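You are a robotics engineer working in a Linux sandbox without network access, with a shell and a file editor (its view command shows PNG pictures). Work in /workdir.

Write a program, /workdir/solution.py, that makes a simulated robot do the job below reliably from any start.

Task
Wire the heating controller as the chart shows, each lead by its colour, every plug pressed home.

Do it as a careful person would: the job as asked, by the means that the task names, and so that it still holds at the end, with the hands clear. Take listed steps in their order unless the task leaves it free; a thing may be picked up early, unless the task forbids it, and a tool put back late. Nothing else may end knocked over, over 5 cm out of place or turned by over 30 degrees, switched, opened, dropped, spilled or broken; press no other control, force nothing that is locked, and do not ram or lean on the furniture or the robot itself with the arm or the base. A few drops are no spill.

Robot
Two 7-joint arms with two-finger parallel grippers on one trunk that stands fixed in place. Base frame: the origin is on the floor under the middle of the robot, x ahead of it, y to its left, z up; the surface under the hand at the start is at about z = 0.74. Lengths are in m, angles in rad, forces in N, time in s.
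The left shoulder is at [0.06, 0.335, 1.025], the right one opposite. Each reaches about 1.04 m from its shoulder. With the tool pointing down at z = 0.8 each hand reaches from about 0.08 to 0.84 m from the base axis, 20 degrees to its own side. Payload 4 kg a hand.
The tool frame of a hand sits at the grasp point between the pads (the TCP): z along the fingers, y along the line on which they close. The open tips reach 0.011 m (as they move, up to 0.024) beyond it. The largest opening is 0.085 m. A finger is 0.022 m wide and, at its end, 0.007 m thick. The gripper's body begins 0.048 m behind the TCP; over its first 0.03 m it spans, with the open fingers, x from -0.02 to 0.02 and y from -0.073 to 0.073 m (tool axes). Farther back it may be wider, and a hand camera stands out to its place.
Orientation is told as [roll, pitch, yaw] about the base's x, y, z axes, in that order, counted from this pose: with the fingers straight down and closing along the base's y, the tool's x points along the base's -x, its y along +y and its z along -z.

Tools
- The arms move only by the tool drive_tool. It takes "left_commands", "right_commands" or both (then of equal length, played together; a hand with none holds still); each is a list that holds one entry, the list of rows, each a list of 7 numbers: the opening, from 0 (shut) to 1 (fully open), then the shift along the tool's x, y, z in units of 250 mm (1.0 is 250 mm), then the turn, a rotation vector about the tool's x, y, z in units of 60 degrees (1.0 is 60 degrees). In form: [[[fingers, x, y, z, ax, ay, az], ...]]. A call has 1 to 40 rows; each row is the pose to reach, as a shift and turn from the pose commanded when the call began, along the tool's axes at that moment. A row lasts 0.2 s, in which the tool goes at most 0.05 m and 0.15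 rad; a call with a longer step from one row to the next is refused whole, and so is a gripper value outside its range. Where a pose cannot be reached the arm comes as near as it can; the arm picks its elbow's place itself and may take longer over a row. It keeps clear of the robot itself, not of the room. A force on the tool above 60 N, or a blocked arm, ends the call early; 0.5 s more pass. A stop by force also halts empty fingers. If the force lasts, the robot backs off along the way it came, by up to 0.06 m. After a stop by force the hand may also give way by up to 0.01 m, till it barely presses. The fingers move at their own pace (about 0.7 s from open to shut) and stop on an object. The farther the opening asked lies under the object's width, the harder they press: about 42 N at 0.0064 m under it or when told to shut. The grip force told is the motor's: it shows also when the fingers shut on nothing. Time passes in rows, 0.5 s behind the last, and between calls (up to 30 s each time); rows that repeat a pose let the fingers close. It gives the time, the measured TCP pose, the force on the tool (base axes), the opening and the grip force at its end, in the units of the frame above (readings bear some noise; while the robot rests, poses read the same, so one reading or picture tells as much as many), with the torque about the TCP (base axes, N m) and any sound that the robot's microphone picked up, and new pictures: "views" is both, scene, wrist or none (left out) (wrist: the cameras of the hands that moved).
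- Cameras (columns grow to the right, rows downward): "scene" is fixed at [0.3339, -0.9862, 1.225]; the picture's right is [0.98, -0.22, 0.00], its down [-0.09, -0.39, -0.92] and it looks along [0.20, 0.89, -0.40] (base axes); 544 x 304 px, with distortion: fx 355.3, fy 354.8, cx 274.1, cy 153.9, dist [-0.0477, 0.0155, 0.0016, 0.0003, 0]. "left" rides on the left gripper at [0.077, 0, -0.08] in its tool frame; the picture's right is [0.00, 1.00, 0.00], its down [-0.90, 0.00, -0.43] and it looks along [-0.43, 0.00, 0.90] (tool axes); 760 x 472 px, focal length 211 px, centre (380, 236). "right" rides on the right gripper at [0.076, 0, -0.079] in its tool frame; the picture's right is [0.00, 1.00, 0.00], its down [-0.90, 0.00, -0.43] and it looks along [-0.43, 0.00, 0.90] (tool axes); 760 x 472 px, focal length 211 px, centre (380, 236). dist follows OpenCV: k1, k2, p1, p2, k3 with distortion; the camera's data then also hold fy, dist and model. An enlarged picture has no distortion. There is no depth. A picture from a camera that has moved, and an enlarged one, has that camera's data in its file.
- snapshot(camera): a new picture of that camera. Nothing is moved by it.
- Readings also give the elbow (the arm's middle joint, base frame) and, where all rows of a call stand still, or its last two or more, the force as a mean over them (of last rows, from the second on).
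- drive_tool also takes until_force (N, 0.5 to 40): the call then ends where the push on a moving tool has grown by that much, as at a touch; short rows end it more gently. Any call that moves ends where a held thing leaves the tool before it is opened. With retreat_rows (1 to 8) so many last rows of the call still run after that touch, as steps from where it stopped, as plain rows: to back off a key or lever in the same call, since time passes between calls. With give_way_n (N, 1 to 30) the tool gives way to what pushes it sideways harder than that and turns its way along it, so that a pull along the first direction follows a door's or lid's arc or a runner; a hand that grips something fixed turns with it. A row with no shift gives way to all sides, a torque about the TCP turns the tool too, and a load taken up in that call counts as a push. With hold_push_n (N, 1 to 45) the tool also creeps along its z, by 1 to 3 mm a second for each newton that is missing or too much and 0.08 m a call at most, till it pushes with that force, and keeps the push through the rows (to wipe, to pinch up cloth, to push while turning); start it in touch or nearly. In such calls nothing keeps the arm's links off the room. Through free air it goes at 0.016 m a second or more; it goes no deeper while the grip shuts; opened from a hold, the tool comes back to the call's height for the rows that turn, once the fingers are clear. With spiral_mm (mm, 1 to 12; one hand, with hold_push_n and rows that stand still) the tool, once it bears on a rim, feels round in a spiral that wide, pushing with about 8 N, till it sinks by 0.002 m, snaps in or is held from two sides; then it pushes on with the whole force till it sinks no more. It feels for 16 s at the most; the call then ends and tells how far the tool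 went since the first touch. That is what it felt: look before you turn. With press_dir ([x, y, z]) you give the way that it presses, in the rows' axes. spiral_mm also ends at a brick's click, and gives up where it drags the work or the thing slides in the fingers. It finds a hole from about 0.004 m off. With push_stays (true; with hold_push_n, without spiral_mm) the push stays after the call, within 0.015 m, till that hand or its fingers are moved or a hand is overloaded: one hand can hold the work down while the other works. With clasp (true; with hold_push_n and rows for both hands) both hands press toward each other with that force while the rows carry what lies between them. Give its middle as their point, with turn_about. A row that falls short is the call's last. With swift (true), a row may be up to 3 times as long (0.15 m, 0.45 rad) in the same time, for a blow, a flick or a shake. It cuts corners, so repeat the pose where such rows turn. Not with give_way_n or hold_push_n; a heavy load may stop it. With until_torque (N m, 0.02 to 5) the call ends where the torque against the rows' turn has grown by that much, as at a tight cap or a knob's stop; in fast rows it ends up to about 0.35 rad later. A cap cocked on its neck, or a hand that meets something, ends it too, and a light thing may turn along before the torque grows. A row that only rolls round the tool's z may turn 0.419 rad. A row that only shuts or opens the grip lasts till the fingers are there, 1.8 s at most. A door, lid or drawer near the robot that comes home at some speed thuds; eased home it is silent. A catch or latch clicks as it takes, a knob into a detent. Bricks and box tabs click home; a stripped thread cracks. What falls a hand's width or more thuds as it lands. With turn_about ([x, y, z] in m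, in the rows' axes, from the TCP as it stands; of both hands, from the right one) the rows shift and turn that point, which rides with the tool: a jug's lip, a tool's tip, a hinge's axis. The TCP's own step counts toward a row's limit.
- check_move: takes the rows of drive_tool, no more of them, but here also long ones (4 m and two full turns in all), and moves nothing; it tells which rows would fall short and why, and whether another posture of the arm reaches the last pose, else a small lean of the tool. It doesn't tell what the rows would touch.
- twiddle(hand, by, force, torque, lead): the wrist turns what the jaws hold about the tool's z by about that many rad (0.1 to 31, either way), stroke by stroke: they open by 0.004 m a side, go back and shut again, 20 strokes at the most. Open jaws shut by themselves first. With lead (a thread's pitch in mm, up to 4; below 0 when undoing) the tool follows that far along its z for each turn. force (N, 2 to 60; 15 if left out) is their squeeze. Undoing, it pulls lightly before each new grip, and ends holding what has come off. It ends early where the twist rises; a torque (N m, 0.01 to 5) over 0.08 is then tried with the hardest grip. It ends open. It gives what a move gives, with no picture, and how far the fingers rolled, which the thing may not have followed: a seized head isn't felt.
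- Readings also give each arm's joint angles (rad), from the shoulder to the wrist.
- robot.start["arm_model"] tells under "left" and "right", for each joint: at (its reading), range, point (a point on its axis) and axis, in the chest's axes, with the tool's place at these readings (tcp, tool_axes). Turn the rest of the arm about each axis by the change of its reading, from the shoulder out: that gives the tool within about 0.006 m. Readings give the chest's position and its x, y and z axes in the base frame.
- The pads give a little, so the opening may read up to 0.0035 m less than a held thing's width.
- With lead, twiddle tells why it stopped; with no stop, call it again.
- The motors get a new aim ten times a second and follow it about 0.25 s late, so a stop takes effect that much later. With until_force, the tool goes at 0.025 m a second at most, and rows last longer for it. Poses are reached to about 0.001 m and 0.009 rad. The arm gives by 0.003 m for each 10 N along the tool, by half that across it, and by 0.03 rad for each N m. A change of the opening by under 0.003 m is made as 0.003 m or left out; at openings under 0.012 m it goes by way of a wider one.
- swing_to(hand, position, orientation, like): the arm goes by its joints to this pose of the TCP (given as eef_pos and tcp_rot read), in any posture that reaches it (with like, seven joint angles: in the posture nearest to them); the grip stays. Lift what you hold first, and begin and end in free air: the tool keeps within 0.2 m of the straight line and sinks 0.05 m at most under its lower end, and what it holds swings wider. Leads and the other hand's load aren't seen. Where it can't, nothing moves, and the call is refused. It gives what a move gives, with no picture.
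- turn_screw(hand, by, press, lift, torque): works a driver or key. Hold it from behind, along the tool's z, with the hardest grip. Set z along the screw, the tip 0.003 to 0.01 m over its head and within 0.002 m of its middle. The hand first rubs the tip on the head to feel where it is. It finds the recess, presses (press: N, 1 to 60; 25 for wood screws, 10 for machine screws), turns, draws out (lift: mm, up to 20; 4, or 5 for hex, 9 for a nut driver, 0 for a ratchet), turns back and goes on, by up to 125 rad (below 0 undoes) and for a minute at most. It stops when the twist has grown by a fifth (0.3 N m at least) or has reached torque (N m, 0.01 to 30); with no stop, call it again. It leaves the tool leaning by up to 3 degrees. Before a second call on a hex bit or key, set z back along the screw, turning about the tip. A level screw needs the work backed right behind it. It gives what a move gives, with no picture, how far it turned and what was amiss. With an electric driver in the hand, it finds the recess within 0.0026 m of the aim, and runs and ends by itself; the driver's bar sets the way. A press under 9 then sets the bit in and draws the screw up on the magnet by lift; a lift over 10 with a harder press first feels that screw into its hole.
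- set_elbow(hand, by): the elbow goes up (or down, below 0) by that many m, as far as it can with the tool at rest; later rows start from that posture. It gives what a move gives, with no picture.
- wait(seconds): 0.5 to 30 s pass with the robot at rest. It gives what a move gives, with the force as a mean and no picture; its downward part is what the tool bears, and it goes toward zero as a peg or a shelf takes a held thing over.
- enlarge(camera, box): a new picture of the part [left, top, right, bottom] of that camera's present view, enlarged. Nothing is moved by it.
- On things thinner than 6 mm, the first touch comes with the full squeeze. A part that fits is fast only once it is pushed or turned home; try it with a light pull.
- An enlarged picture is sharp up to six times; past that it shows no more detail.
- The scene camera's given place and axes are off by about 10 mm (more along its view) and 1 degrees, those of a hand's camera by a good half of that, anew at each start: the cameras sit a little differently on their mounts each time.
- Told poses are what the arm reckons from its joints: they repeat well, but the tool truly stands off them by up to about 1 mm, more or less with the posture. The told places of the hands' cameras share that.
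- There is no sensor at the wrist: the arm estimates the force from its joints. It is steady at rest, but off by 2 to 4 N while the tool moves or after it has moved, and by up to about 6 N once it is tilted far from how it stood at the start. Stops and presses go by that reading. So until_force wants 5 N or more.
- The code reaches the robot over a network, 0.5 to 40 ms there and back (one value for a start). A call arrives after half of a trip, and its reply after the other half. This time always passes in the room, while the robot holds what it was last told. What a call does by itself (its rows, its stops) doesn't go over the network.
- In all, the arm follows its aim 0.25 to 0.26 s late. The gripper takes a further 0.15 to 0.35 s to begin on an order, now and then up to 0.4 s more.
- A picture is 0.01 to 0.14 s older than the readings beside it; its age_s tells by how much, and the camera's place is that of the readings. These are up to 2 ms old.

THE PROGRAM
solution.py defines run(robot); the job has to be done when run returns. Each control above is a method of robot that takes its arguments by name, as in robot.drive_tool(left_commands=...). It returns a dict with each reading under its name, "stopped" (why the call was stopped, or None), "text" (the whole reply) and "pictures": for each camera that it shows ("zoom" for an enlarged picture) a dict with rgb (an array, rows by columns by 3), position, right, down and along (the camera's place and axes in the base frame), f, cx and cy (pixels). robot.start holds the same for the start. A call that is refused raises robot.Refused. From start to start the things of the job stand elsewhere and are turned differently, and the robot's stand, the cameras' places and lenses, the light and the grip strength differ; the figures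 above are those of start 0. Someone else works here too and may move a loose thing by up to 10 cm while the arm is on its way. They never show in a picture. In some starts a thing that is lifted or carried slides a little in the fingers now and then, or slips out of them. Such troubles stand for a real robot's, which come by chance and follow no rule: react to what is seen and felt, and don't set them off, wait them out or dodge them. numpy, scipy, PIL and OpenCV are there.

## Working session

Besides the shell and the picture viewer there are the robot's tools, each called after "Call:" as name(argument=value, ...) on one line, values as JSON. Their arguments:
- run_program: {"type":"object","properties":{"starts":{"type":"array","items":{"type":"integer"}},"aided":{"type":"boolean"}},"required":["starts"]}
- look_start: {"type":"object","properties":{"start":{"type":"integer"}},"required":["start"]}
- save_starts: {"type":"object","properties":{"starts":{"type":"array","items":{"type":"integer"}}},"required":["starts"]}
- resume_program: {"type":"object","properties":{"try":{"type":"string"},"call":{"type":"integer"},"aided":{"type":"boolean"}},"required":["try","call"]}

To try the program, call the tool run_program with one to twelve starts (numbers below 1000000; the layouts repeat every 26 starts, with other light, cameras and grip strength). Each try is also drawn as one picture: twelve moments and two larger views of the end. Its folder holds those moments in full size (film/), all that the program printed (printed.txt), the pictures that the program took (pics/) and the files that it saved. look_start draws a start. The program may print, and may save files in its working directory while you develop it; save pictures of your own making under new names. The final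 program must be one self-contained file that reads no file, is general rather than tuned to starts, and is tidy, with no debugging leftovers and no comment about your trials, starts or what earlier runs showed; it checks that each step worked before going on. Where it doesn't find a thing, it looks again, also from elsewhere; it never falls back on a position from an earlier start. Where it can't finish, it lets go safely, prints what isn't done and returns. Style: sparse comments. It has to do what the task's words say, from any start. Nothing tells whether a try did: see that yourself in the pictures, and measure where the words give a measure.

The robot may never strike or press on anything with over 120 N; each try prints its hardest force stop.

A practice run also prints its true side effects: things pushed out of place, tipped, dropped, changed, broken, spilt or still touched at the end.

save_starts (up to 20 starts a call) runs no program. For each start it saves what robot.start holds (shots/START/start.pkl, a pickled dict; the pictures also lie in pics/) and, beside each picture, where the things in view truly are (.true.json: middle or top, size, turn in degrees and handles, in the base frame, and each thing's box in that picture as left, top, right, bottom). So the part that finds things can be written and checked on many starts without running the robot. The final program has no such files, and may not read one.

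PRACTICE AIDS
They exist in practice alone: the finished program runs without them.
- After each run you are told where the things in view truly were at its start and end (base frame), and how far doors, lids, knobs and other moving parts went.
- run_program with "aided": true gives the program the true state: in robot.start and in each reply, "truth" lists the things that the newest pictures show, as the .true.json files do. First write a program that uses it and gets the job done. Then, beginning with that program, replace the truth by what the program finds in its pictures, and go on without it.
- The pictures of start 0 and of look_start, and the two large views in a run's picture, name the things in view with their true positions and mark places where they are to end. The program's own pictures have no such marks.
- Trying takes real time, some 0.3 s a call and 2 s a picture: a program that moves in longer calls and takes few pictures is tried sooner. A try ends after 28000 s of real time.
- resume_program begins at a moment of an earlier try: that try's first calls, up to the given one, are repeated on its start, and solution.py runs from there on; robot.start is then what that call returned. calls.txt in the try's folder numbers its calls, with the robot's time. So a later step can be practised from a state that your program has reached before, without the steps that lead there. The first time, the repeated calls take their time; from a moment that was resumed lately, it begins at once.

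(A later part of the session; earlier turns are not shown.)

```bash
cd /workdir && cat src/30_sockets.py src/40_plugs.py
```

```text
def dark_spots(view, distance):
    """Column, row and strength of the spots of about a hole's size that are brighter all round."""
    grey = view.rgb.astype(np.float32).mean(2)
    level = np.log(grey + 8)
    smooth = cv2.GaussianBlur(level, (0, 0), 0.7)
    radii = HOLE_RADIUS * view.f / distance * np.array([0.5, 0.7, 1.0, 1.4])
    reaches = np.round(1.9 * radii + 1.5).astype(int)
    scores = []
    for radius, reach in zip(radii, reaches):
        ring = cv2.circle(np.zeros((2 * reach + 1,) * 2, np.uint8), (reach, reach), reach, 1)
        scores.append(cv2.erode(smooth, ring) - cv2.GaussianBlur(level, (0, 0), 0.55 * radius))
    score, scale = np.max(scores, 0), np.argmax(scores, 0)
    peaks = (score == cv2.dilate(score, np.ones((2 * reaches[1] + 1,) * 2))) & (score > 0.25)
    spots = []
    for v, u in zip(*np.nonzero(peaks)):
        reach = reaches[scale[v, u]]
        patch = grey[max(v - reach, 0):v + reach + 1, max(u - reach, 0):u + reach + 1]
        if patch.shape != (2 * reach + 1,) * 2:
            continue
        dv, du = np.mgrid[-reach:reach + 1, -reach:reach + 1]
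        away = np.hypot(du, dv)
        round_it = np.median(patch[np.abs(away - reach + 0.75) < 0.75])
        weight = np.clip(0.7 * round_it + 0.3 * patch.min() - patch, 0, None) * (away <= reach)
        if weight.sum() > 0:
            spots.append([u + np.average(du, weights=weight), v + np.average(dv, weights=weight), score[v, u]])
    return np.array(spots).reshape(-1, 3)


def match_row(places, strengths):
    """Picks the row of sockets out of spots cast onto its level: {socket's index: spot's index}."""
    best, best_score = {}, 0.0
    ports = np.abs(SIDES) < 0.1
    span = np.ptp(SIDES[ports])
    for first, last in itertools.permutations(range(len(places)), 2):
        across = (places[first] - places[last]) / span
        if not (0.82 < np.linalg.norm(across) < 1.2 and across[1] > 0.8 * np.linalg.norm(across)):
            continue
        expected = (places[first] + places[last]) / 2 + SIDES[:, None] * across
        misses = np.linalg.norm(expected[:, None] - places, axis=2)
        near = misses.min(1) < np.where(ports, 0.003, 0.003 + 0.03 * np.abs(SIDES))
        score = strengths[misses.argmin(1)[near]].sum()
        if near[ports].all() and near[~ports].any() and score > best_score:
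            best, best_score = {k: misses[k].argmin() for k in np.flatnonzero(near)}, score
    return best


def match_holes(view, spots, holes):
    """Pairs the spots with holes whose places are known but for a small common shift."""
    shown = np.flatnonzero(view.shows(holes))
    if not len(spots) or not len(shown):
        return {}
    misses = (spots[:, :2] - view.project(holes[shown])[:, None]) * (view.depth(holes[shown]) / view.f)[:, None, None]
    best, best_score = {}, 0.0
    for shift in misses[np.linalg.norm(misses, axis=2) < 0.016]:
        left = np.linalg.norm(misses - shift, axis=2)
        near = left.min(1) < 0.004
        score = (spots[left.argmin(1)[near], 2] ** 2).sum() * (1 - 20 * np.linalg.norm(shift))
        if near.sum() > 1 and score > best_score:
            best, best_score = {shown[k]: left[k].argmin() for k in np.flatnonzero(near)}, score
    return best


class Survey:
    """Finds the row of sockets, and from several views of it how the hand cameras sit on their mounts."""

    def __init__(self, rig):
        self.rig = rig
        self.sightings = []
        self.row = None

    @staticmethod
    def holes(row):
        return row.point(np.outer(SIDES, [0, 1, 0]))

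    def note(self, hand, view, pairs):
        if pairs:
            self.sightings.append((hand, view, np.array(list(pairs)), np.array(list(pairs.values()))))

    def adjust(self):
        """Fits the row and both mounts to all sightings. Returns each hand's typical miss in m."""
        def misses(values):
            holes = self.holes(Pose(values[:3], facing(values[3])))
            mounts = dict(zip(HANDS, values[4:].reshape(2, 6)))
            for hand, view, which, pixels in self.sightings:
                view = view.mounted(mounts[hand])
                yield hand, (view.project(holes[which]) - pixels) * view.depth(holes[which])[:, None] / view.f

        def residuals(values):
            height = (values[2:3] - TABLE_Z - SOCKET_HEIGHT) / 0.0004
            mounts = values[4:] / np.tile([0.008] * 3 + [0.012] * 3, 2)
            return np.concatenate([miss.ravel() / 0.0003 for _, miss in misses(values)] + [height, mounts])

        guess = np.r_[self.row.p, self.row.yaw, self.rig.mount["left"], self.rig.mount["right"]]
        values = least_squares(residuals, guess, loss="soft_l1", x_scale=0.01).x
        self.row = Pose(values[:3], facing(values[3]))
        self.rig.mount = dict(zip(HANDS, values[4:].reshape(2, 6)))
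        found = list(misses(values))
        return {hand: np.median([np.abs(miss).mean() for own, miss in found if own == hand] or [1.0]) for hand in HANDS}

    def search(self, hand):
        views = [self.rig.look(hand, 2, place=(across, 0.42), corrected=False) for across in (0.3, 0.7)]
        level = TABLE_Z + SOCKET_HEIGHT
        spots = []
        for view in views:
            for u, v, strength in dark_spots(view, 0.3):
                place = view.cast([u, v], level)
                if 0.45 < place[0] < 0.95 and abs(place[1]) < 0.8:
                    spots.append((view, (u, v), place, strength))
        spots = sorted(spots, key=lambda spot: -spot[3])[:90]
        places = np.array([spot[2] for spot in spots]).reshape(-1, 3)
        pairs = match_row(places, np.array([spot[3] for spot in spots]))
        if not pairs:
            return False
        for view in views:
            self.note(hand, view, {k: spots[i][1] for k, i in pairs.items() if spots[i][0] is view})
        across, middle = np.polyfit(SIDES[list(pairs)], places[list(pairs.values())], 1)
        self.row = self.row or Pose(middle, facing(np.arctan2(-across[0], across[1])))
        return True

    def sight(self, hand, side):
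        target = self.row.point([0, side, 0])
        view = self.rig.look(hand, 1.8, target, corrected=False)
        spots = dark_spots(view, view.depth(target))
        pairs = match_holes(view.mounted(self.rig.mount[hand]), spots, self.holes(self.row))
        self.note(hand, view, {k: spots[i, :2] for k, i in pairs.items()})
        return len(pairs) > 1

    def refine(self):
        """Views the row from several sides. Returns whether the views agree."""
        self.adjust()
        stations = [(0.17, 0.10, 0, 35, 0.17), (0.15, 0.09, 35, 25, 0.21), (0.22, 0.09, -22, 25, 0.18),
                    (0.16, 0.08, 0, 8, 0.16), (0.14, 0.13, 0, 25, 0.14), (0.13, 0.10, 25, 15, 0.18),
                    (0.25, 0.10, -15, 30, 0.2), (0.24, 0.09, 0, 20, 0.24)]
        good = dict.fromkeys(HANDS, 0)
        for side, height, yaw, tilt, target in stations:
            self.rig.drive({hand: [self.row @ tool_at([-0.09, side * sign, height], rad(yaw) * sign, rad(tilt))]
                            for hand, sign in HANDS.items()}, dwell=2)
            for hand, sign in HANDS.items():
                good[hand] += self.sight(hand, target * sign)
            miss = self.adjust()
            if min(good.values()) >= 4 and max(miss.values()) < 0.0005:
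                return True
        return False

    def run(self):
        rig = self.rig
        rig.opening = dict.fromkeys(HANDS, FULL_OPENING)
        for x, y, z in ((0.5, 0, 0.95), (0.55, 0.13, 0.93), (0.55, -0.13, 0.93), (0.45, 0, 0.9), (0.58, 0, 0.97)):
            self.sightings, self.row = [], None
            rig.mount = {hand: np.zeros(6) for hand in HANDS}
            rig.drive({hand: [tool_at([x, y + 0.15 * sign, z], 0, rad(35))] for hand, sign in HANDS.items()}, dwell=1)
            if any([self.search(hand) for hand in HANDS]) and self.refine():
                return self.row
        raise Trouble("the row of sockets was not found")


def ring(x, radius):
    return np.array([[x, radius * np.cos(a), radius * np.sin(a)] for a in np.arange(16) * np.pi / 8])


def rounded_body():
    ways = np.array([way for way in itertools.product((0, 1), repeat=3) if any(way)], float)
    ways /= np.linalg.norm(ways, axis=1)[:, None]
    corner = [HALF_LENGTH, 0.96 * HALF_WIDTH, HALF_WIDTH] + EDGE_RADIUS * (ways - 1)
    return np.vstack([corner * signs for signs in itertools.product((-1, 1), repeat=3)])


# The convex parts of a plug that have the lead's colour.
BODY = rounded_body()
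BOOT = np.vstack([ring(-HALF_LENGTH, BOOT_RADII[0]), ring(BOOT_END, BOOT_RADII[1])])
STUB = np.vstack([ring(BOOT_END, CORD_RADIUS), ring(BOOT_END - 0.008, CORD_RADIUS)])


@dataclass(eq=False)
class Plug:
    colour: str
    pose: Pose
    quality: float = 1.0


def overlap(one, other):
    """By how much two lying plugs would reach into each other."""
    along = np.outer([-0.024, -0.017, -0.007, 0, 0.007], [1, 0, 0])
    radii = np.array([BOOT_RADII[1], BOOT_RADII[0], *[HALF_WIDTH] * 3])
    apart = np.linalg.norm(one.point(along)[:, None] - other.point(along), axis=2)
    return max(0.0, np.max(radii[:, None] + radii - apart))


def distinct(plugs):
    kept = []
    for plug in sorted(plugs, key=lambda plug: -plug.quality):
        if all(overlap(plug.pose, other.pose) < 0.005 for other in kept):
            kept.append(plug)
    return kept


def colour_shares(rgb, backdrop):
    """For each lead's colour, how far each pixel has it, from 0 to 1; "dark" is black that is too deep for a shadow."""
    ratio = np.log(rgb.astype(np.float32) + 10) - np.log(np.asarray(backdrop, np.float32) + 10)
    red, green, blue = np.moveaxis(ratio, -1, 0)
    tint = (red - green) / 2 ** 0.5 + 1j * (red + green - 2 * blue) / 6 ** 0.5
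    shares = {}
    for colour, (hue, strength) in HUES.items():
        own = tint * np.exp(-1j * rad(hue))
        shares[colour] = (own.real - np.clip(2 * np.abs(own.imag) - 0.4 * own.real, 0, None)) / strength
    light = ratio.mean(-1)
    plain = np.clip(2 - np.abs(tint) / 0.11, 0, 1)
    headroom = np.clip(np.log(260 / (np.mean(backdrop, -1) + 10)), 0.1, 0.3)
    shares["white"] = np.minimum(light / headroom, 1) * plain
    shares["black"] = np.minimum((-light - 0.4) / 0.3, 1) * plain
    shares["dark"] = np.minimum((-light - 0.6) / 0.2, 1) * plain
    return {colour: np.clip(share, 0, 1).astype(np.float32) for colour, share in shares.items()}


class TableMap:
    """A picture of the table before the row, redrawn as from straight above and split by colour."""

    def __init__(self, view, row, scale):
        self.row, self.scale = row, scale
        height, width = view.rgb.shape[:2]
        corners = row.local(view.cast([[0, 0], [width, 0], [0, height], [width, height]], LYING_Z))[:, :2]
        low = np.maximum(corners.min(0), [-TABLE_DEPTH, -TABLE_HALF_WIDTH])
        high = np.maximum(np.minimum(corners.max(0), [0.0, TABLE_HALF_WIDTH]), low + 0.02)
        camera = Pose(view.camera.p, row.R @ [[0, -1, 0], [-1, 0, 0], [0, 0, -1]])
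        self.view = View(None, camera, (view.camera.p[2] - LYING_Z) / scale, np.zeros(2))
        self.view.middle = -self.view.project(row.point([*high, LYING_Z - row.p[2]]))
        rows, columns = ((high - low) / scale).astype(int)
        self.places = np.float32(self.view.cast(np.dstack(np.meshgrid(np.arange(columns), np.arange(rows))), LYING_Z))
        self.view.rgb = sample(view.rgb, view.project(self.places))
        self.valid = view.shows(self.places) & (row.local(self.places)[..., 0] < -0.008)
        shares = colour_shares(cv2.GaussianBlur(self.view.rgb, (0, 0), 0.7), self.backdrop())
        self.shares = {colour: shares[colour] * self.valid for colour in CHART}
        self.masks = {colour: self.long_parts((shares["dark" if colour == "black" else colour] > 0.6) & self.valid)
                      for colour in CHART}

    def disc(self, radius):
        return cv2.getStructuringElement(cv2.MORPH_ELLIPSE, (2 * round(radius / self.scale) + 1,) * 2)

    def backdrop(self):
        """The bare table's colour at each pixel."""
        rgb = self.view.rgb.astype(np.float32)
        step = max(1, round(0.003 / self.scale))
        small, valid = rgb[::step, ::step], self.valid[::step, ::step]
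        table = np.broadcast_to(np.median(small[valid], 0) if valid.any() else 128.0, small.shape)
        for limit in (0.35, 0.2, 0.12):
            ratio = np.log((small + 10) / (table + 10))
            bare = (valid & (np.abs(ratio).max(2) < limit) & (np.ptp(ratio, axis=2) < 0.15)).astype(np.float32)
            spread = 0.03 / (step * self.scale)
            total, weight = (cv2.GaussianBlur(part, (0, 0), spread) for part in (small * bare[..., None], bare))
            table = (total + 1e-3 * table) / (weight[..., None] + 1e-3)
        return cv2.resize(table.astype(np.float32), rgb.shape[1::-1])

    def long_parts(self, mask):
        _, labels, stats, _ = cv2.connectedComponentsWithStats(mask.astype(np.uint8))
        return mask & (np.hypot(stats[:, 2], stats[:, 3]) * self.scale > 0.02)[labels]

    def other_leads(self, colour):
        return np.uint8(np.any([mask for name, mask in self.masks.items() if name != colour], 0))

    def outline(self, pose, corner, shape):
        mask = np.zeros(shape, np.uint8)
        for points in (BODY, BOOT, STUB):
            pixels = (self.view.project(pose.point(points)) - corner - 0.25) * 16
            cv2.fillConvexPoly(mask, cv2.convexHull(pixels.astype(np.int32)), 255, cv2.LINE_8, 4)
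        return mask

    def covered_by(self, pose, margin):
        return cv2.dilate(self.outline(pose, 0, self.valid.shape), self.disc(margin)) > 0

    def leave_out(self, plug):
        self.shares[plug.colour][self.covered_by(plug.pose, 0.004)] = 0

    def window(self, image, place, reach):
        """The part of an image round a place on the table, and the pixel at its corner."""
        half = int(reach / self.scale)
        corner = np.round(self.view.project(place)) - half
        return cv2.warpAffine(image, np.column_stack([np.eye(2), -corner]), (2 * half + 1,) * 2), corner

    def cord_support(self, colour, unhidden, pose):
        """How clearly a cord of that colour leaves a plug there, from 0 to 1."""
        along = np.arange(0.002, 0.04, 0.002)
        bends = np.linspace(-0.9, 0.9, 13)[:, None] * (0.3 + along / 0.04)
        steps = -0.002 * np.stack([np.cos(bends), np.sin(bends), 0 * bends], -1)
        line = [BOOT_END, 0, 0] + np.cumsum(steps, 1)
        aside = 2.75 * np.cross(steps, UP)
        pixels = self.view.project(pose.point([line, line + aside, line - aside]))
        middle, left, right = sample(self.shares[colour], pixels)
        seen = sample(unhidden, pixels[0])
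        ridge = np.clip(1.3 * (middle - np.minimum(left, right)), 0, 1)
        return np.max(((ridge * seen).sum(1) + 1.5) / (seen.sum(1) + 3))

    def filled(self, gain, pose):
        """How well the gain fills the outline of a plug, from -1 to 1."""
        part, corner = self.window(gain, pose.p, 0.04)
        return cv2.mean(part, self.outline(pose, corner, part.shape))[0]

    def guesses(self, gain):
        """The lying poses, a few for each heading, that fit the thick patches of a colour."""
        thick = cv2.GaussianBlur(np.clip(gain, -0.5, 1), (0, 0), 0.004 / self.scale)
        for _ in range(4):
            _, peak, _, (column, row) = cv2.minMaxLoc(thick)
            if peak < 0.3:
                return
            cv2.circle(thick, (column, row), int(0.02 / self.scale), 0, -1)
            place = self.places[row, column]
            wide, wide_corner = self.window(gain, place, 0.06)
            part, corner = self.window(gain, place, 0.04)
            for yaw in rad(np.arange(0, 360, 12)):
                outline = self.outline(Pose(place, facing(yaw)), corner, part.shape)
                fills = cv2.matchTemplate(wide, np.float32(outline / outline.sum()), cv2.TM_CCORR)
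                for _ in range(3):
                    _, fill, _, pixel = cv2.minMaxLoc(fills)
                    cv2.circle(fills, pixel, int(0.007 / self.scale), 0, -1)
                    if fill > 0.4 * peak:
                        shift = pixel + wide_corner - corner
                        yield Pose(self.view.cast(shift + [column, row], LYING_Z), facing(yaw)), fill

    def refined(self, gain, pose):
        part, corner = self.window(gain, pose.p, 0.05)

        def moved(values):
            return Pose(pose.p + [values[0] * 0.001, values[1] * 0.001, 0], facing(pose.yaw + values[2] / 25))

        def loss(values):
            return -cv2.mean(part, self.outline(moved(values), corner, part.shape))[0] + 0.001 * values @ values

        return moved(minimize(loss, np.zeros(3), method="Nelder-Mead", options={
            "initial_simplex": np.vstack([np.zeros(3), 1.5 * np.eye(3)]), "xatol": 0.1, "fatol": np.inf}).x)

    def plugs(self, colour):
        """The two likeliest loose plugs of that colour, as far as there are any."""
        unhidden = np.float32(self.valid & (cv2.dilate(self.other_leads(colour), self.disc(0.001)) == 0))
        gain = (2 * self.shares[colour] - 1) * unhidden

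        def rated(pose, fill):
            return Plug(colour, pose, fill * (0.3 + 0.7 * self.cord_support(colour, unhidden, pose)))

        def worth(pair):
            return sum(plug.quality for plug in pair) - 0.1 * overlap(*(plug.pose for plug in pair)) / 0.002

        options = sorted(itertools.starmap(rated, self.guesses(gain)), key=lambda plug: -plug.quality)
        options = [plug for plug in options[:60] if plug.quality > 0.15]
        pairs = [(one, other) for one in options[:12] for other in options if overlap(one.pose, other.pose) < 0.004]
        chosen = max(pairs, key=worth, default=options[:1])
        found = []
        for plug in chosen:
            rest = gain.copy()
            for other in set(chosen) - {plug}:
                rest[self.covered_by(other.pose, 0) & ~self.covered_by(plug.pose, 0)] = -0.5
            pose = self.refined(rest, plug.pose)
            found.append(rated(pose, self.filled(rest, pose)))
        return [plug for plug in found if plug.quality > 0.2]

    def strangers(self, plug, radius=0.0):
        """Points of the cords and other plugs that are thicker than that radius, in this plug's frame."""
        masks = {**self.masks, plug.colour: self.masks[plug.colour] & ~self.covered_by(plug.pose, 0.004)}
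        thick = [cv2.morphologyEx(np.uint8(mask), cv2.MORPH_OPEN, self.disc(radius)) for mask in masks.values()]
        return plug.pose.local(self.places[np.any(thick, 0)])

    def cord_from(self, plug, length):
        """Follows the cord back from a plug, under other cords too; the points are 5 mm apart."""
        points, heading = [plug.pose.point([BOOT_END, 0, 0])], plug.pose.yaw + np.pi
        layers = np.float32(np.dstack([self.masks[plug.colour], self.other_leads(plug.colour)]))
        layers = cv2.GaussianBlur(layers, (0, 0), 0.0012 / self.scale)
        bends = rad(np.arange(-30, 31, 3))
        hidden = 0
        while 0.005 * len(points) < length and hidden < 12:
            ways = np.column_stack([np.cos(heading + bends), np.sin(heading + bends), 0 * bends])
            ahead = points[-1] + ways[:, None] * np.linspace(0.004, 0.016, 5)[:, None]
            own, others = (sample(layers, self.view.project(ahead)) * self.view.shows(ahead)[..., None]).mean(1).T
            best = np.argmax(own + 0.25 * others - 0.4 * bends ** 2)
            if own[best] + 0.4 * others[best] < 0.12:
                break
            hidden = hidden + 1 if own[best] < 0.12 else 0
            heading += bends[best]
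            points.append(points[-1] + 0.005 * ways[best])
        return np.array(points[:len(points) - hidden])

    def leads_on(self, plug, cord):
        """The other leads that lie on a plug or its cord, each with how far behind the boot it first does so."""
        line = polyline([plug.pose.point([HALF_LENGTH - 0.003, 0, 0]), *cord], 0.001)
        aside = np.cross(np.gradient(line, axis=0), UP)
        own = sample(self.shares[plug.colour], self.view.project([line - 1.3 * aside, line, line + 1.3 * aside]))
        leads = {}
        for colour, mask in self.masks.items():
            hides = (own.max(0) < 0.5) & (sample(np.float32(mask), self.view.project(line)) > 0.5)
            if colour != plug.colour and hides.sum() > 1:
                first = np.argmax(hides)
                leads[colour] = 0.001 * (first + np.argmin([*hides[first:], False]) + 3) - HALF_LENGTH + BOOT_END
        return leads
```

```bash
cd /workdir && cat src/45_edges.py src/50_plan.py
```

```text
def plug_edges(view, pose):
    """Points on the edges that a plug shows from behind, with their outward normals, both in the plug's frame."""
    eye = pose.local(view.camera.p)
    points, normals, nearer = [], [], []
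    for part in (STUB, BOOT, BODY):
        flat = view.project(pose.point(part)).astype(np.float32)
        loop = cv2.convexHull(flat, returnPoints=False).ravel()
        loop = np.r_[loop, loop[0]]
        along = np.r_[0, np.cumsum(np.linalg.norm(np.diff(flat[loop], axis=0), axis=1))]
        marks = np.arange(0, along[-1], 0.0006 * view.f / view.depth(pose.p))
        line = np.column_stack([np.interp(marks, along, values) for values in part[loop].T])
        outward = np.cross(np.gradient(line, axis=0), line - eye)
        outward *= (np.sign(np.sum(outward * (line - part.mean(0)), 1)) / np.linalg.norm(outward, axis=1))[:, None]
        shown = np.array([all(cv2.pointPolygonTest(hull, pixel, False) < 0 for hull in nearer)
                          for pixel in view.project(pose.point(line)).tolist()])
        shown &= line[:, 0] > BOOT_END - 0.003
        points.append(line[shown])
        normals.append(outward[shown])
        nearer.append(flat[loop])
    return np.vstack(points), np.vstack(normals)


class EdgeFit:
    """Fits a plug's pose to the edges in a close picture.

    Offsets from the expected pose are rows of x, y, z in mm and yaw, pitch in degrees, about a pivot on its axis.
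    """

    def __init__(self, view, colour, expected, pivot=0.0):
        self.view, self.colour, self.expected = view, colour, expected
        self.pivot = np.array([pivot, 0.0, 0.0])
        self.pixel = view.depth(expected.p) / view.f
        rgb = cv2.GaussianBlur(view.rgb.astype(np.float32), (0, 0), 1.0)
        light = np.log(rgb.mean(2) + 10)
        tints = rgb.reshape(-1, 3)[::7] + 10
        tints = tints / tints.mean(1, keepdims=True)
        neutral = 128 * np.median(tints[np.ptp(tints, axis=1) <= np.percentile(np.ptp(tints, axis=1), 60)], 0)
        self.layers = np.dstack([light, colour_shares(rgb, neutral)[colour]]).astype(np.float32)

    def placed(self, offsets):
        axes = Rotation.from_euler("yz", offsets[..., [4, 3]] * [-1, 1], degrees=True).as_matrix()
        origin = offsets[..., :3] * 0.001 + self.pivot - axes @ self.pivot
        return self.expected.point(origin), self.expected.R @ axes

    def scores(self, offsets, edges, layers, reach):
        origins, axes = self.placed(offsets)
        sides = np.vstack([edges[0] - reach * edges[1], edges[0] + reach * edges[1]])
        values = sample(layers, self.view.project(origins[:, None] + sides @ axes.transpose(0, 2, 1)))
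        light, share = np.moveaxis(np.subtract(*np.split(values, 2, axis=1)), 2, 0)
        if self.colour in HUES:
            evidence = 0.7 * np.tanh(share / 0.5) + 0.3 * np.tanh(np.abs(light) / 0.25)
        else:
            light = light if self.colour == "white" else -light
            evidence = np.tanh(np.maximum(light, -0.4 * light) / 0.25)
        weights = 0.4 + np.abs(edges[1][:, [0, 2]]).max(1)
        return evidence @ weights / weights.sum()

    def best(self, guesses, spread):
        """The best pose near any of the guesses, with its offsets and its score; spread is the offsets' usual size."""
        def penalty(offsets):
            return 0.012 * np.log1p((offsets / spread) ** 2).sum(-1)

        coarse = cv2.GaussianBlur(self.layers, (0, 0), 0.0003 / self.pixel)
        fine = cv2.GaussianBlur(self.layers, (0, 0), 0.00012 / self.pixel)
        ranked = []
        for pitch in np.unique(guesses[:, 4]):
            group = guesses[guesses[:, 4] == pitch]
            edges = plug_edges(self.view, Pose(*self.placed(group.mean(0))))
            scores = self.scores(group, edges, coarse, 0.0005) - penalty(group)
            ranked += [(scores[k], group[k]) for k in np.argsort(-scores)[:1]]
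        results = []
        for _, offsets in sorted(ranked, key=lambda entry: -entry[0])[:4]:
            for layers, reach, size in ((coarse, 0.0005, 1.0), (fine, 0.00025, 0.5)):
                edges = plug_edges(self.view, Pose(*self.placed(offsets)))
                simplex = offsets + np.vstack([np.zeros(5), np.diag([1, 0.5, 1, 1, 2]) * size])
                result = minimize(lambda v: penalty(v) - self.scores(v[None], edges, layers, reach)[0], offsets,
                                  method="Nelder-Mead",
                                  options={"initial_simplex": simplex, "xatol": 0.05, "fatol": 1e-3})
                offsets = result.x
            results.append((-result.fun, offsets))
        score, offsets = max(results, key=lambda result: result[0])
        return Pose(*self.placed(offsets)), offsets, score + penalty(offsets)


def held_plug(view, colour, expected):
    """Where the plug is between the fingers: it may have slid and turned in their plane."""
    sight = expected.local(view.camera.p) * [1, 0, 1]
    sight /= np.linalg.norm(sight)
    across = np.cross(sight, [0, 1, 0])
    guesses = np.array([[*(a * across + d * sight + [0, y, 0]), 0, pitch] for pitch in range(-24, 25, 3)
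                        for a in np.arange(-8, 8.1, 0.5) for d in range(-8, 9, 2) for y in (-0.6, 0, 0.6)])
    return EdgeFit(view, colour, expected).best(guesses, np.array([1.0, 0.5, 0.7, 0.5, 1.5]))


def gaps(points, others):
    """Each point's level distance to the nearest of the others."""
    if not len(others):
        return np.ones(len(points))
    return cKDTree(np.asarray(others)[:, :2]).query(np.asarray(points)[:, :2])[0]


def nearness(points, others, reach, sharpness=3):
    """From 1 where the two touch to 0 where they are much farther apart than reach."""
    return 1 / (1 + (gaps(points, others).min() / reach) ** sharpness)


class Scene:
    """What lies on the table: the loose plug meant for each socket, its cord, and the leads on top of that."""

    def __init__(self, maps, homes):
        self.maps, self.homes = maps, homes
        sides = [(table, table.row.local(table.places)[..., 1] * sign > -0.01) for table, sign in zip(maps, (1, -1))]
        self.points = {colour: np.vstack([table.places[table.masks[colour] & side] for table, side in sides])
                       for colour in CHART}
        self.plugs, self.views, self.cords, self.on_top, self.routes = {}, {}, {}, {}, {}

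    def add(self, socket, plug, table, cord):
        home = self.homes[socket]
        self.plugs[socket], self.views[socket], self.cords[socket] = plug, table.view, cord
        self.on_top[socket] = table.leads_on(plug, cord)
        self.routes[socket] = polyline([plug.pose.p, home.point([-0.05, 0, 0]), home.p], 0.003)

    def add_seen(self, socket, plug):
        table = min(self.maps, key=lambda table: gaps([plug.pose.p], [table.view.camera.p])[0])
        self.add(socket, plug, table, table.cord_from(plug, 0.25))

    def add_unseen(self, socket, partner):
        """Follows the cord from the lead's other plug and supposes the missing one beyond where it ends."""
        traces = [(table, table.cord_from(partner, CORD_LENGTH)) for table in self.maps]
        table, cord = max(traces, key=lambda trace: len(trace[1]))
        if len(cord) >= 10:
            cord = table.view.cast(table.view.project(cord[::-1]), LYING_Z)
            onward = facing(np.arctan2(*(cord[0] - cord[3])[1::-1]))
            boot = cord[0] + (CORD_LENGTH - 0.005 * (len(cord) - 1)) * onward[:, 0]
            plug = Plug(partner.colour, Pose(boot - BOOT_END * onward[:, 0], onward), 0.0)
            self.add(socket, plug, table, polyline([boot, *cord], 0.005))

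    def snags(self, socket, reach=0.05):
        """The leads on top, up to so far behind the plug, that it would hook or drag along on its way."""
        return {colour: behind for colour, behind in self.on_top[socket].items()
                if behind < (reach if gaps(self.routes[socket], self.points[colour]).min() < 0.005 else 0.012)}


def cord_line(left, right):
    """About how a cord lies between a lead's left and right plug."""
    ends = [plug.point([[BOOT_END, 0, 0], [BOOT_END - 0.05, 0, 0]])[:, :2] for plug in (left, right)]
    chord = ends[1][0] - ends[0][0]
    aside = np.array([chord[1], -chord[0]]) / (np.linalg.norm(chord) + 1e-9)
    t = np.linspace(0, 1, 60)[:, None]
    blend = np.array([1, 4, 6, 4, 1]) * t ** np.arange(5) * (1 - t) ** np.arange(5)[::-1]
    for bulge in np.arange(0, 0.6, 0.01):
        line = blend @ np.vstack([ends[0], ends[0][0] + chord / 2 + bulge * aside, ends[1][::-1]])
        if np.linalg.norm(np.diff(line, axis=0), axis=1).sum() > CORD_LENGTH:
            break
    return line


class Planner:
    """Orders the loose plugs so that as few as possible are under or beside a cord when their turn comes."""

    def __init__(self, scene, failures):
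        self.scene, self.homes, self.failures = scene, scene.homes, failures
        self.covers = {}
        self.rests = {frozenset(): 0.0}

    def place(self, socket, loose):
        return self.scene.plugs[socket].pose if socket in loose else self.homes[socket]

    def cover(self, socket, colour, loose):
        """The trouble that a lead, with these of its plugs still loose, gives in wiring a socket."""
        scene = self.scene
        body = scene.plugs[socket].pose.point(np.outer([-0.016, -0.005, 0.005, 0.016], [1, 0, 0]))
        ends = sorted(CHART[colour], key=SOCKETS.get, reverse=True)
        line = cord_line(*(self.place(end, loose) for end in ends))
        raised = line[gaps(line, [self.homes[end].p for end in ends if end not in loose]) < RAISED_REACH]
        cost = 2 * nearness(body, raised, 0.027, 6)
        cost += sum(0.7 * nearness(body, [scene.plugs[end].pose.p], 0.024, 6) for end in loose - {socket})
        if colour == COLOUR_AT[socket]:
            return cost + (len(loose) == 1) * nearness(body, np.split(line, 2)[socket == ends[0]], 0.028)
        if loose != set(ends) & set(scene.plugs):
            cord = scene.cords[socket]
            hooked = np.mean([nearness(cord[:count], line, 0.015) for count in (10, 24, 40)])
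            hooked *= nearness(scene.routes[socket], line, 0.012)
            return cost + max(nearness(np.vstack([body, cord[:2]]), line, 0.022), hooked)
        if colour in scene.snags(socket):
            return cost + 1 + 0.2 * len(loose)
        if colour in scene.on_top[socket]:
            cost += 0.12 * len(loose) + sum(colour in scene.snags(socket, reach) for reach in (0.12, 0.2)) / 3
        return cost + 0.4 * nearness(body, scene.points[colour], 0.011, 4)

    def cost(self, socket, loose):
        """The trouble of wiring this socket now and the other loose ones after it."""
        cost = 0.0
        for colour, ends in CHART.items():
            state = socket, colour, loose.intersection(ends)
            if state not in self.covers:
                self.covers[state] = self.cover(*state)
            cost += self.covers[state]
        for partner in loose.intersection(CHART[COLOUR_AT[socket]]) - {socket}:
            cost += 0.8 * np.linalg.norm(self.homes[socket].p - self.scene.plugs[socket].pose.p)
            cost += 6 * max(0, np.linalg.norm(self.homes[socket].p - self.scene.plugs[partner].pose.p) - 0.3)
        rest = loose - {socket}
        if rest not in self.rests:
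            self.rests[rest] = min(self.cost(following, rest) for following in rest)
        return cost + 1.01 * self.rests[rest]

    def next_socket(self):
        loose = frozenset(self.scene.plugs)
        return min(sorted(loose), key=lambda socket: self.cost(socket, loose) + 0.3 * self.failures[socket] ** 2)
```

```bash
cd /workdir && sed -n 1,260p src/60_job.py
```

```text
def pinch_at(place, yaw, tilt, clearance):
    """The hand's pose with its fingertips that far over the table, either side of a place."""
    tool = tool_at([*place[:2], TABLE_Z + clearance + FINGER_HALF * np.sin(tilt)], yaw, tilt)
    return tool.shifted(-FINGER_REACH * tool.R[:, 2])


def level_hold(tilt, clearance, ahead=0.0):
    """The pose in the hand of a plug that lay flat and was taken so far ahead of its middle."""
    return pinch_at([ahead, 0], 0, tilt, clearance).inverse() @ Pose(LYING_Z * UP, np.eye(3))


def within(points, ahead, aside):
    """The points in a range along x and a range to either side of it."""
    x, y = points[:, 0], np.abs(points[:, 1])
    return points[(x > ahead[0]) & (x < ahead[1]) & (y >= aside[0]) & (y < aside[1])]


def any_within(points, ahead, aside):
    return len(within(points, ahead, aside)) > 15


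def hand_for(y):
    return "left" if y > 0 else "right"


def other_than(hand):
    return "right" if hand == "left" else "left"


class Job:
    PLUG_OPENING = 0.021
    CORD_OPENING = 0.013
    TILTS = rad([15, 25, 30])
    CARRY_Z = TABLE_Z + 0.07
    STAND_OFF = 0.022
    # The rim of the fingers, their links, the gripper's body and its camera, in the tool frame.
    HAND = np.array([[x, y * side, z] for side in (-1, 1) for x, y, z in (
        (-0.011, 0.019, 0.0245), (0.011, 0.019, 0.0245), (-0.014, 0.05, -0.015), (0.014, 0.05, -0.015),
        (-0.02, 0.07, -0.05), (0.02, 0.07, -0.05), (-0.045, 0.04, -0.1), (0.105, 0.045, -0.07))])

    def __init__(self, rig):
        self.rig = rig
        self.row = None
        self.seated = set()
        self.unsure = set()
        self.failures = collections.Counter()
        self.vain_tugs = []

    def home(self, socket, out=0.0):
        """A plug's pose in that socket, or so far out of it."""
        return self.row @ Pose(np.array([-HALF_LENGTH - out, SOCKETS[socket], 0.0]), np.eye(3))

    def clear_of_row(self, tool):
        x, _, z = self.row.local(tool.point(self.HAND)).T
        return bool(np.all(x < np.where(z < 0.09, 0.001, 0.06)))

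    def parked(self, hand):
        return tool_at([0.42, 0.52 * HANDS[hand], 1.0])

    def can_go(self, hand, *path):
        rig, other = self.rig, other_than(hand)
        paths = {hand: [rig.aim[hand], *path], other: [self.parked(other)]}
        return all(map(self.clear_of_row, path)) and rig.reaches(paths)

    def approach(self, hand, pose, opening=PLUG_OPENING):
        """Takes one hand over its work and the other out of the way."""
        rig, other = self.rig, other_than(hand)
        rig.opening[hand] = opening
        above = pose.shifted(max(0.0, min(0.93, rig.aim[hand].p[2]) - pose.p[2]) * UP)
        stop = rig.drive({hand: [rig.aim[hand]] * 2 + [above, pose], other: [self.parked(other)]}, dwell=2)
        if stop or np.linalg.norm(rig.pose(hand).p - pose.p) > 0.004:
            raise Trouble("the hand did not get to its place")

    def lower(self, hand, pose):
        """Comes straight down to a pose, ready to stop at a touch. Returns by how much it stayed above."""
        rig = self.rig
        rig.move(hand, pose.shifted(0.05 * UP), step=0.02, dwell=1)
        rig.move(hand, pose, step=0.005, until_force=8, touching=True)
        return rig.pose(hand).p[2] - pose.p[2]

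    def let_go(self):
        rig = self.rig
        for hand in HANDS:
            if rig.pose(hand).p[2] < 0.89:
                if rig.opening[hand] == 0:
                    rig.grip(hand, self.CORD_OPENING if rig.width(hand) < 0.008 else self.PLUG_OPENING)
                rig.move(hand, rig.aim[hand].shifted(0.045 * UP), step=0.015)
                rig.move(hand, rig.aim[hand].shifted([-0.02, 0, max(0.01, 0.92 - rig.aim[hand].p[2])]))

    # Looking

    def hover_both(self, x, y, z):
        self.rig.opening = dict.fromkeys(HANDS, FULL_OPENING)
        self.rig.drive({hand: [self.row @ tool_at([x, y * sign, z])] for hand, sign in HANDS.items()}, dwell=2)

    def table_map(self, view, scale):
        table = TableMap(view, self.row, scale)
        for socket in self.seated:
            table.leave_out(Plug(COLOUR_AT[socket], self.home(socket)))
        return table

    def overview(self):
        """Looks over the table, from other places too while a plug is missing."""
        maps, found = [], {colour: [] for colour in CHART}
        for x, y, z in ((-0.125, 0.24, 0.245), (-0.17, 0.14, 0.22), (-0.06, 0.33, 0.22), (-0.04, 0.12, 0.2),
                        (-0.21, 0.33, 0.25)):
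            self.hover_both(x, y, z)
            for hand in HANDS:
                maps.append(self.table_map(self.rig.look(hand, 1.75, place=(0.5, 0)), 0.001))
                for colour, ends in CHART.items():
                    if not self.seated.issuperset(ends):
                        found[colour] = distinct(found[colour] + maps[-1].plugs(colour))[:len(set(ends) - self.seated)]
            clear = sum(plug.quality > 0.35 for plugs in found.values() for plug in plugs)
            if clear + len(self.seated) == len(SOCKETS):
                break
        scene = Scene(maps, {socket: self.home(socket) for socket in SOCKETS})
        for colour, ends in CHART.items():
            orders = itertools.permutations(sorted(set(ends) - self.seated))
            plugs = min((dict(zip(order, found[colour])) for order in orders), key=lambda plugs: sum(
                (self.row.local(plug.pose.p)[1] - SOCKETS[socket]) ** 2 for socket, plug in plugs.items()))
            known = {end: Plug(colour, self.home(end)) for end in self.seated.intersection(ends)} | plugs
            for socket, other in (ends, ends[::-1]):
                if socket in plugs:
                    scene.add_seen(socket, plugs[socket])
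                elif socket not in known and other in known:
                    scene.add_unseen(socket, known[other])
        return scene

    def inspect(self):
        """Looks at each plug in its socket. Returns those that may not be home, with how far they seem out."""
        rig = self.rig
        guesses = np.array([[x, y, 0, 0, 0] for x in np.arange(-9, 2.1, 0.5) for y in (-0.7, 0, 0.7)])
        depths = {hand: {} for hand in HANDS}
        for side, inner in ((0.34, False), (0.125, True)):
            self.hover_both(-0.01, side, 0.146)
            for socket in sorted(self.seated):
                if (abs(SOCKETS[socket]) < 0.24) == inner:
                    NOTE.update(socket=socket)  #dev
                    hand = hand_for(SOCKETS[socket])
                    view = rig.look(hand, 6, self.home(socket, 0.006).p)
                    fit = EdgeFit(view, COLOUR_AT[socket], self.home(socket), HALF_LENGTH)
                    _, offsets, score = fit.best(guesses, np.array([3.0, 0.5, 0.15, 1.5, 0.7]))
                    say("%s %.1f/%.2f" % (socket[:1] + socket[-2:], offsets[0], score))  #dev
                    if score > 0.3:
                        depths[hand][socket] = 0.001 * offsets[0]
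        doubtful = dict.fromkeys(self.seated.difference(*depths.values()), 0.0)
        for seen in depths.values():
            # A camera's own error shifts all the plugs that it sees alike.
            usual = np.clip(np.median([*seen.values(), 0.0]), 0, 0.0015)
            outs = {socket: usual - depth for socket, depth in seen.items()}
            doubtful.update({socket: min(out, 0.009) for socket, out in outs.items() if out > 0.001})
        return doubtful

    # Picking

    def choose_grasp(self, plug, socket):
        middle = (plug.pose.p[1] + self.home(socket).p[1]) / 2
        for tilt in self.TILTS:
            for hand in sorted(HANDS, key=lambda hand: -HANDS[hand] * middle):
                grasp = pinch_at(plug.pose.p, plug.pose.yaw, tilt, 0.001)
                pressed = self.home(socket) @ level_hold(tilt, 0.001).inverse()
                if self.can_go(hand, grasp.shifted(0.1 * UP), grasp, grasp.shifted(0.06 * UP),
                               pressed.shifted(0.04 * UP), pressed):
                    return hand, tilt
        raise Blocked("no hand can take the plug where it lies")

    def close_look(self, hand, tilt, plug):
        """Hovers over the plug till it is seen where it was expected."""
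        for _ in range(3):
            hover = pinch_at(plug.pose.p, plug.pose.yaw, tilt, 0.1)
            if not self.clear_of_row(hover.shifted(-0.1 * UP)):
                break
            self.approach(hand, hover)
            table = self.table_map(self.rig.look(hand, 4.5, plug.pose.p), 0.0004)
            options = [(np.linalg.norm(seen.pose.p - plug.pose.p), seen) for seen in table.plugs(plug.colour)]
            off, seen = min(options, key=lambda option: option[0], default=(np.inf, plug))
            turned = abs(wrap(seen.pose.yaw - plug.pose.yaw))
            if off > 0.04 or turned > rad(45):
                break
            if off < 0.008 and turned < rad(10):
                return seen, table
            plug = seen
        raise Trouble("the plug is not where it was seen")

    def under_cord(self, plug, table):
        """Whether a cord lies on the plug, or hangs where the fingers would come down."""
        strangers = table.strangers(plug)
        if any_within(strangers, (-0.015, 0.018), (0, 0.0068)) and any_within(strangers, (-0.011, 0.015), (0, 0.006)):
            return True
        for socket in self.seated:
            cord = table.places[table.masks[COLOUR_AT[socket]] & ~table.covered_by(plug.pose, 0.004)]
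            raised = cord[gaps(cord, [self.home(socket).p]) < RAISED_REACH - 0.02]
            if any_within(plug.pose.local(raised), (-0.012, 0.024), (0, 0.022)):
                return True
        return False

    def free_part(self, plug, tilt, table):
        """How far ahead of the plug's middle the fingers find room between it and other plugs, or None."""
        neighbours = table.strangers(plug, 0.004)
        for ahead in (0.0, -0.003, -0.006, -0.009, 0.004, 0.008, 0.012, 0.016):
            if (not any_within(neighbours, (ahead - 0.0135, ahead + 0.0135), (0, 0.0195))
                    and self.clear_of_row(pinch_at(plug.pose.point([ahead, 0, 0]), plug.pose.yaw, tilt, 0))):
                return ahead
        return None

    def pick(self, hand, tilt, plug, ahead, table):
        """Takes the plug by its sides and lifts it. Returns its pose in the hand."""
        rig = self.rig
        strangers = table.strangers(plug)
        clearance = 0.0048 if any_within(strangers, (ahead - 0.017, ahead + 0.017), (0.006, 0.024)) else 0.0015
        grasp = pinch_at(plug.pose.point([ahead, 0, 0]), plug.pose.yaw, tilt, clearance)
        short = self.lower(hand, grasp)
        if short + clearance > 0.0085:
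            raise Blocked("the fingers met something beside the plug")
        rig.grip(hand, 0)
        held = level_hold(tilt, clearance + rig.pose(hand).p[2] - grasp.p[2], ahead)
        NOTE.update(held=(held.p, held.R)); say("a%.0f c%.0f w%.1f" % (1000 * ahead, 1000 * clearance, 1000 * rig.width(hand)))  #dev
        if rig.width(hand) < 0.0132:
            raise Trouble("the fingers missed the plug")
        if rig.width(hand) > 0.0165:
            raise Blocked("the fingers did not shut on the plug alone")
        if any_within(strangers, (0.013, 0.028), (0, 0.004)):
            rig.move(hand, rig.aim[hand].shifted(-0.025 * plug.pose.R[:, 0] + 0.002 * UP), step=0.01)
        self.carry(hand, rig.aim[hand].shifted((self.CARRY_Z - LYING_Z) * UP))
        return held

    def carry(self, hand, *path, step=0.02, **options):
        stop = self.rig.move(hand, *path, step=step, dwell=1, **options)
        if np.linalg.norm(self.rig.force(hand)) > 8: say("F", self.rig.force(hand).round())  #dev
        if self.rig.width(hand) < 0.012:
            raise Moved("the plug slipped out of the fingers")
        if stop:
            raise Blocked("the plug was held back on its way")

    def astray(self, place):
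        """How far a place is outside the part of the table where plugs are easy to take."""
        x, y, _ = self.row.local(place)
        return max(0.0, 0.07 - TABLE_DEPTH - x, x + 0.08, abs(y) - 0.48)

    def slack(self, colour, place):
        """How much cord is left over between the lead's seated plug, if any, and a place."""
        anchors = [self.home(end).point([BOOT_END, 0, 0]) for end in self.seated.intersection(CHART[colour])]
        return CORD_LENGTH - gaps([place], anchors)[0] if anchors else np.inf

    def set_down(self, hand, pose, held):
        rig = self.rig
        down = pose.shifted(0.003 * UP) @ held.inverse()
        up = rig.aim[hand].shifted([-0.02, 0, max(0.0, self.CARRY_Z - (rig.aim[hand] @ held).p[2])])
        rig.move(hand, up, down.shifted((self.CARRY_Z - LYING_Z) * UP), step=0.02)
        self.lower(hand, down)

    def open_place(self, hand, plug, held, scene):
        """Where to lay a held plug so that there is room round it."""
        everything = cKDTree(np.vstack(list(scene.points.values())))
        options = []
        for way, length in itertools.product(rad(np.arange(0, 360, 20)), (0.04, 0.06, 0.08, 0.1)):
            pose = Pose(plug.pose.p + length * facing(way)[:, 0], facing(np.clip(plug.pose.yaw, -0.6, 0.6)))
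            if not self.astray(pose.p) and self.slack(plug.colour, pose.p) > 0.08:
                room = everything.query(pose.point(np.outer([-0.012, 0.012], [1, 0, 0])))[0].min()
                options.append((min(room, 0.035) - 0.05 * length + 0.005 * np.cos(way - plug.pose.yaw), pose))
```

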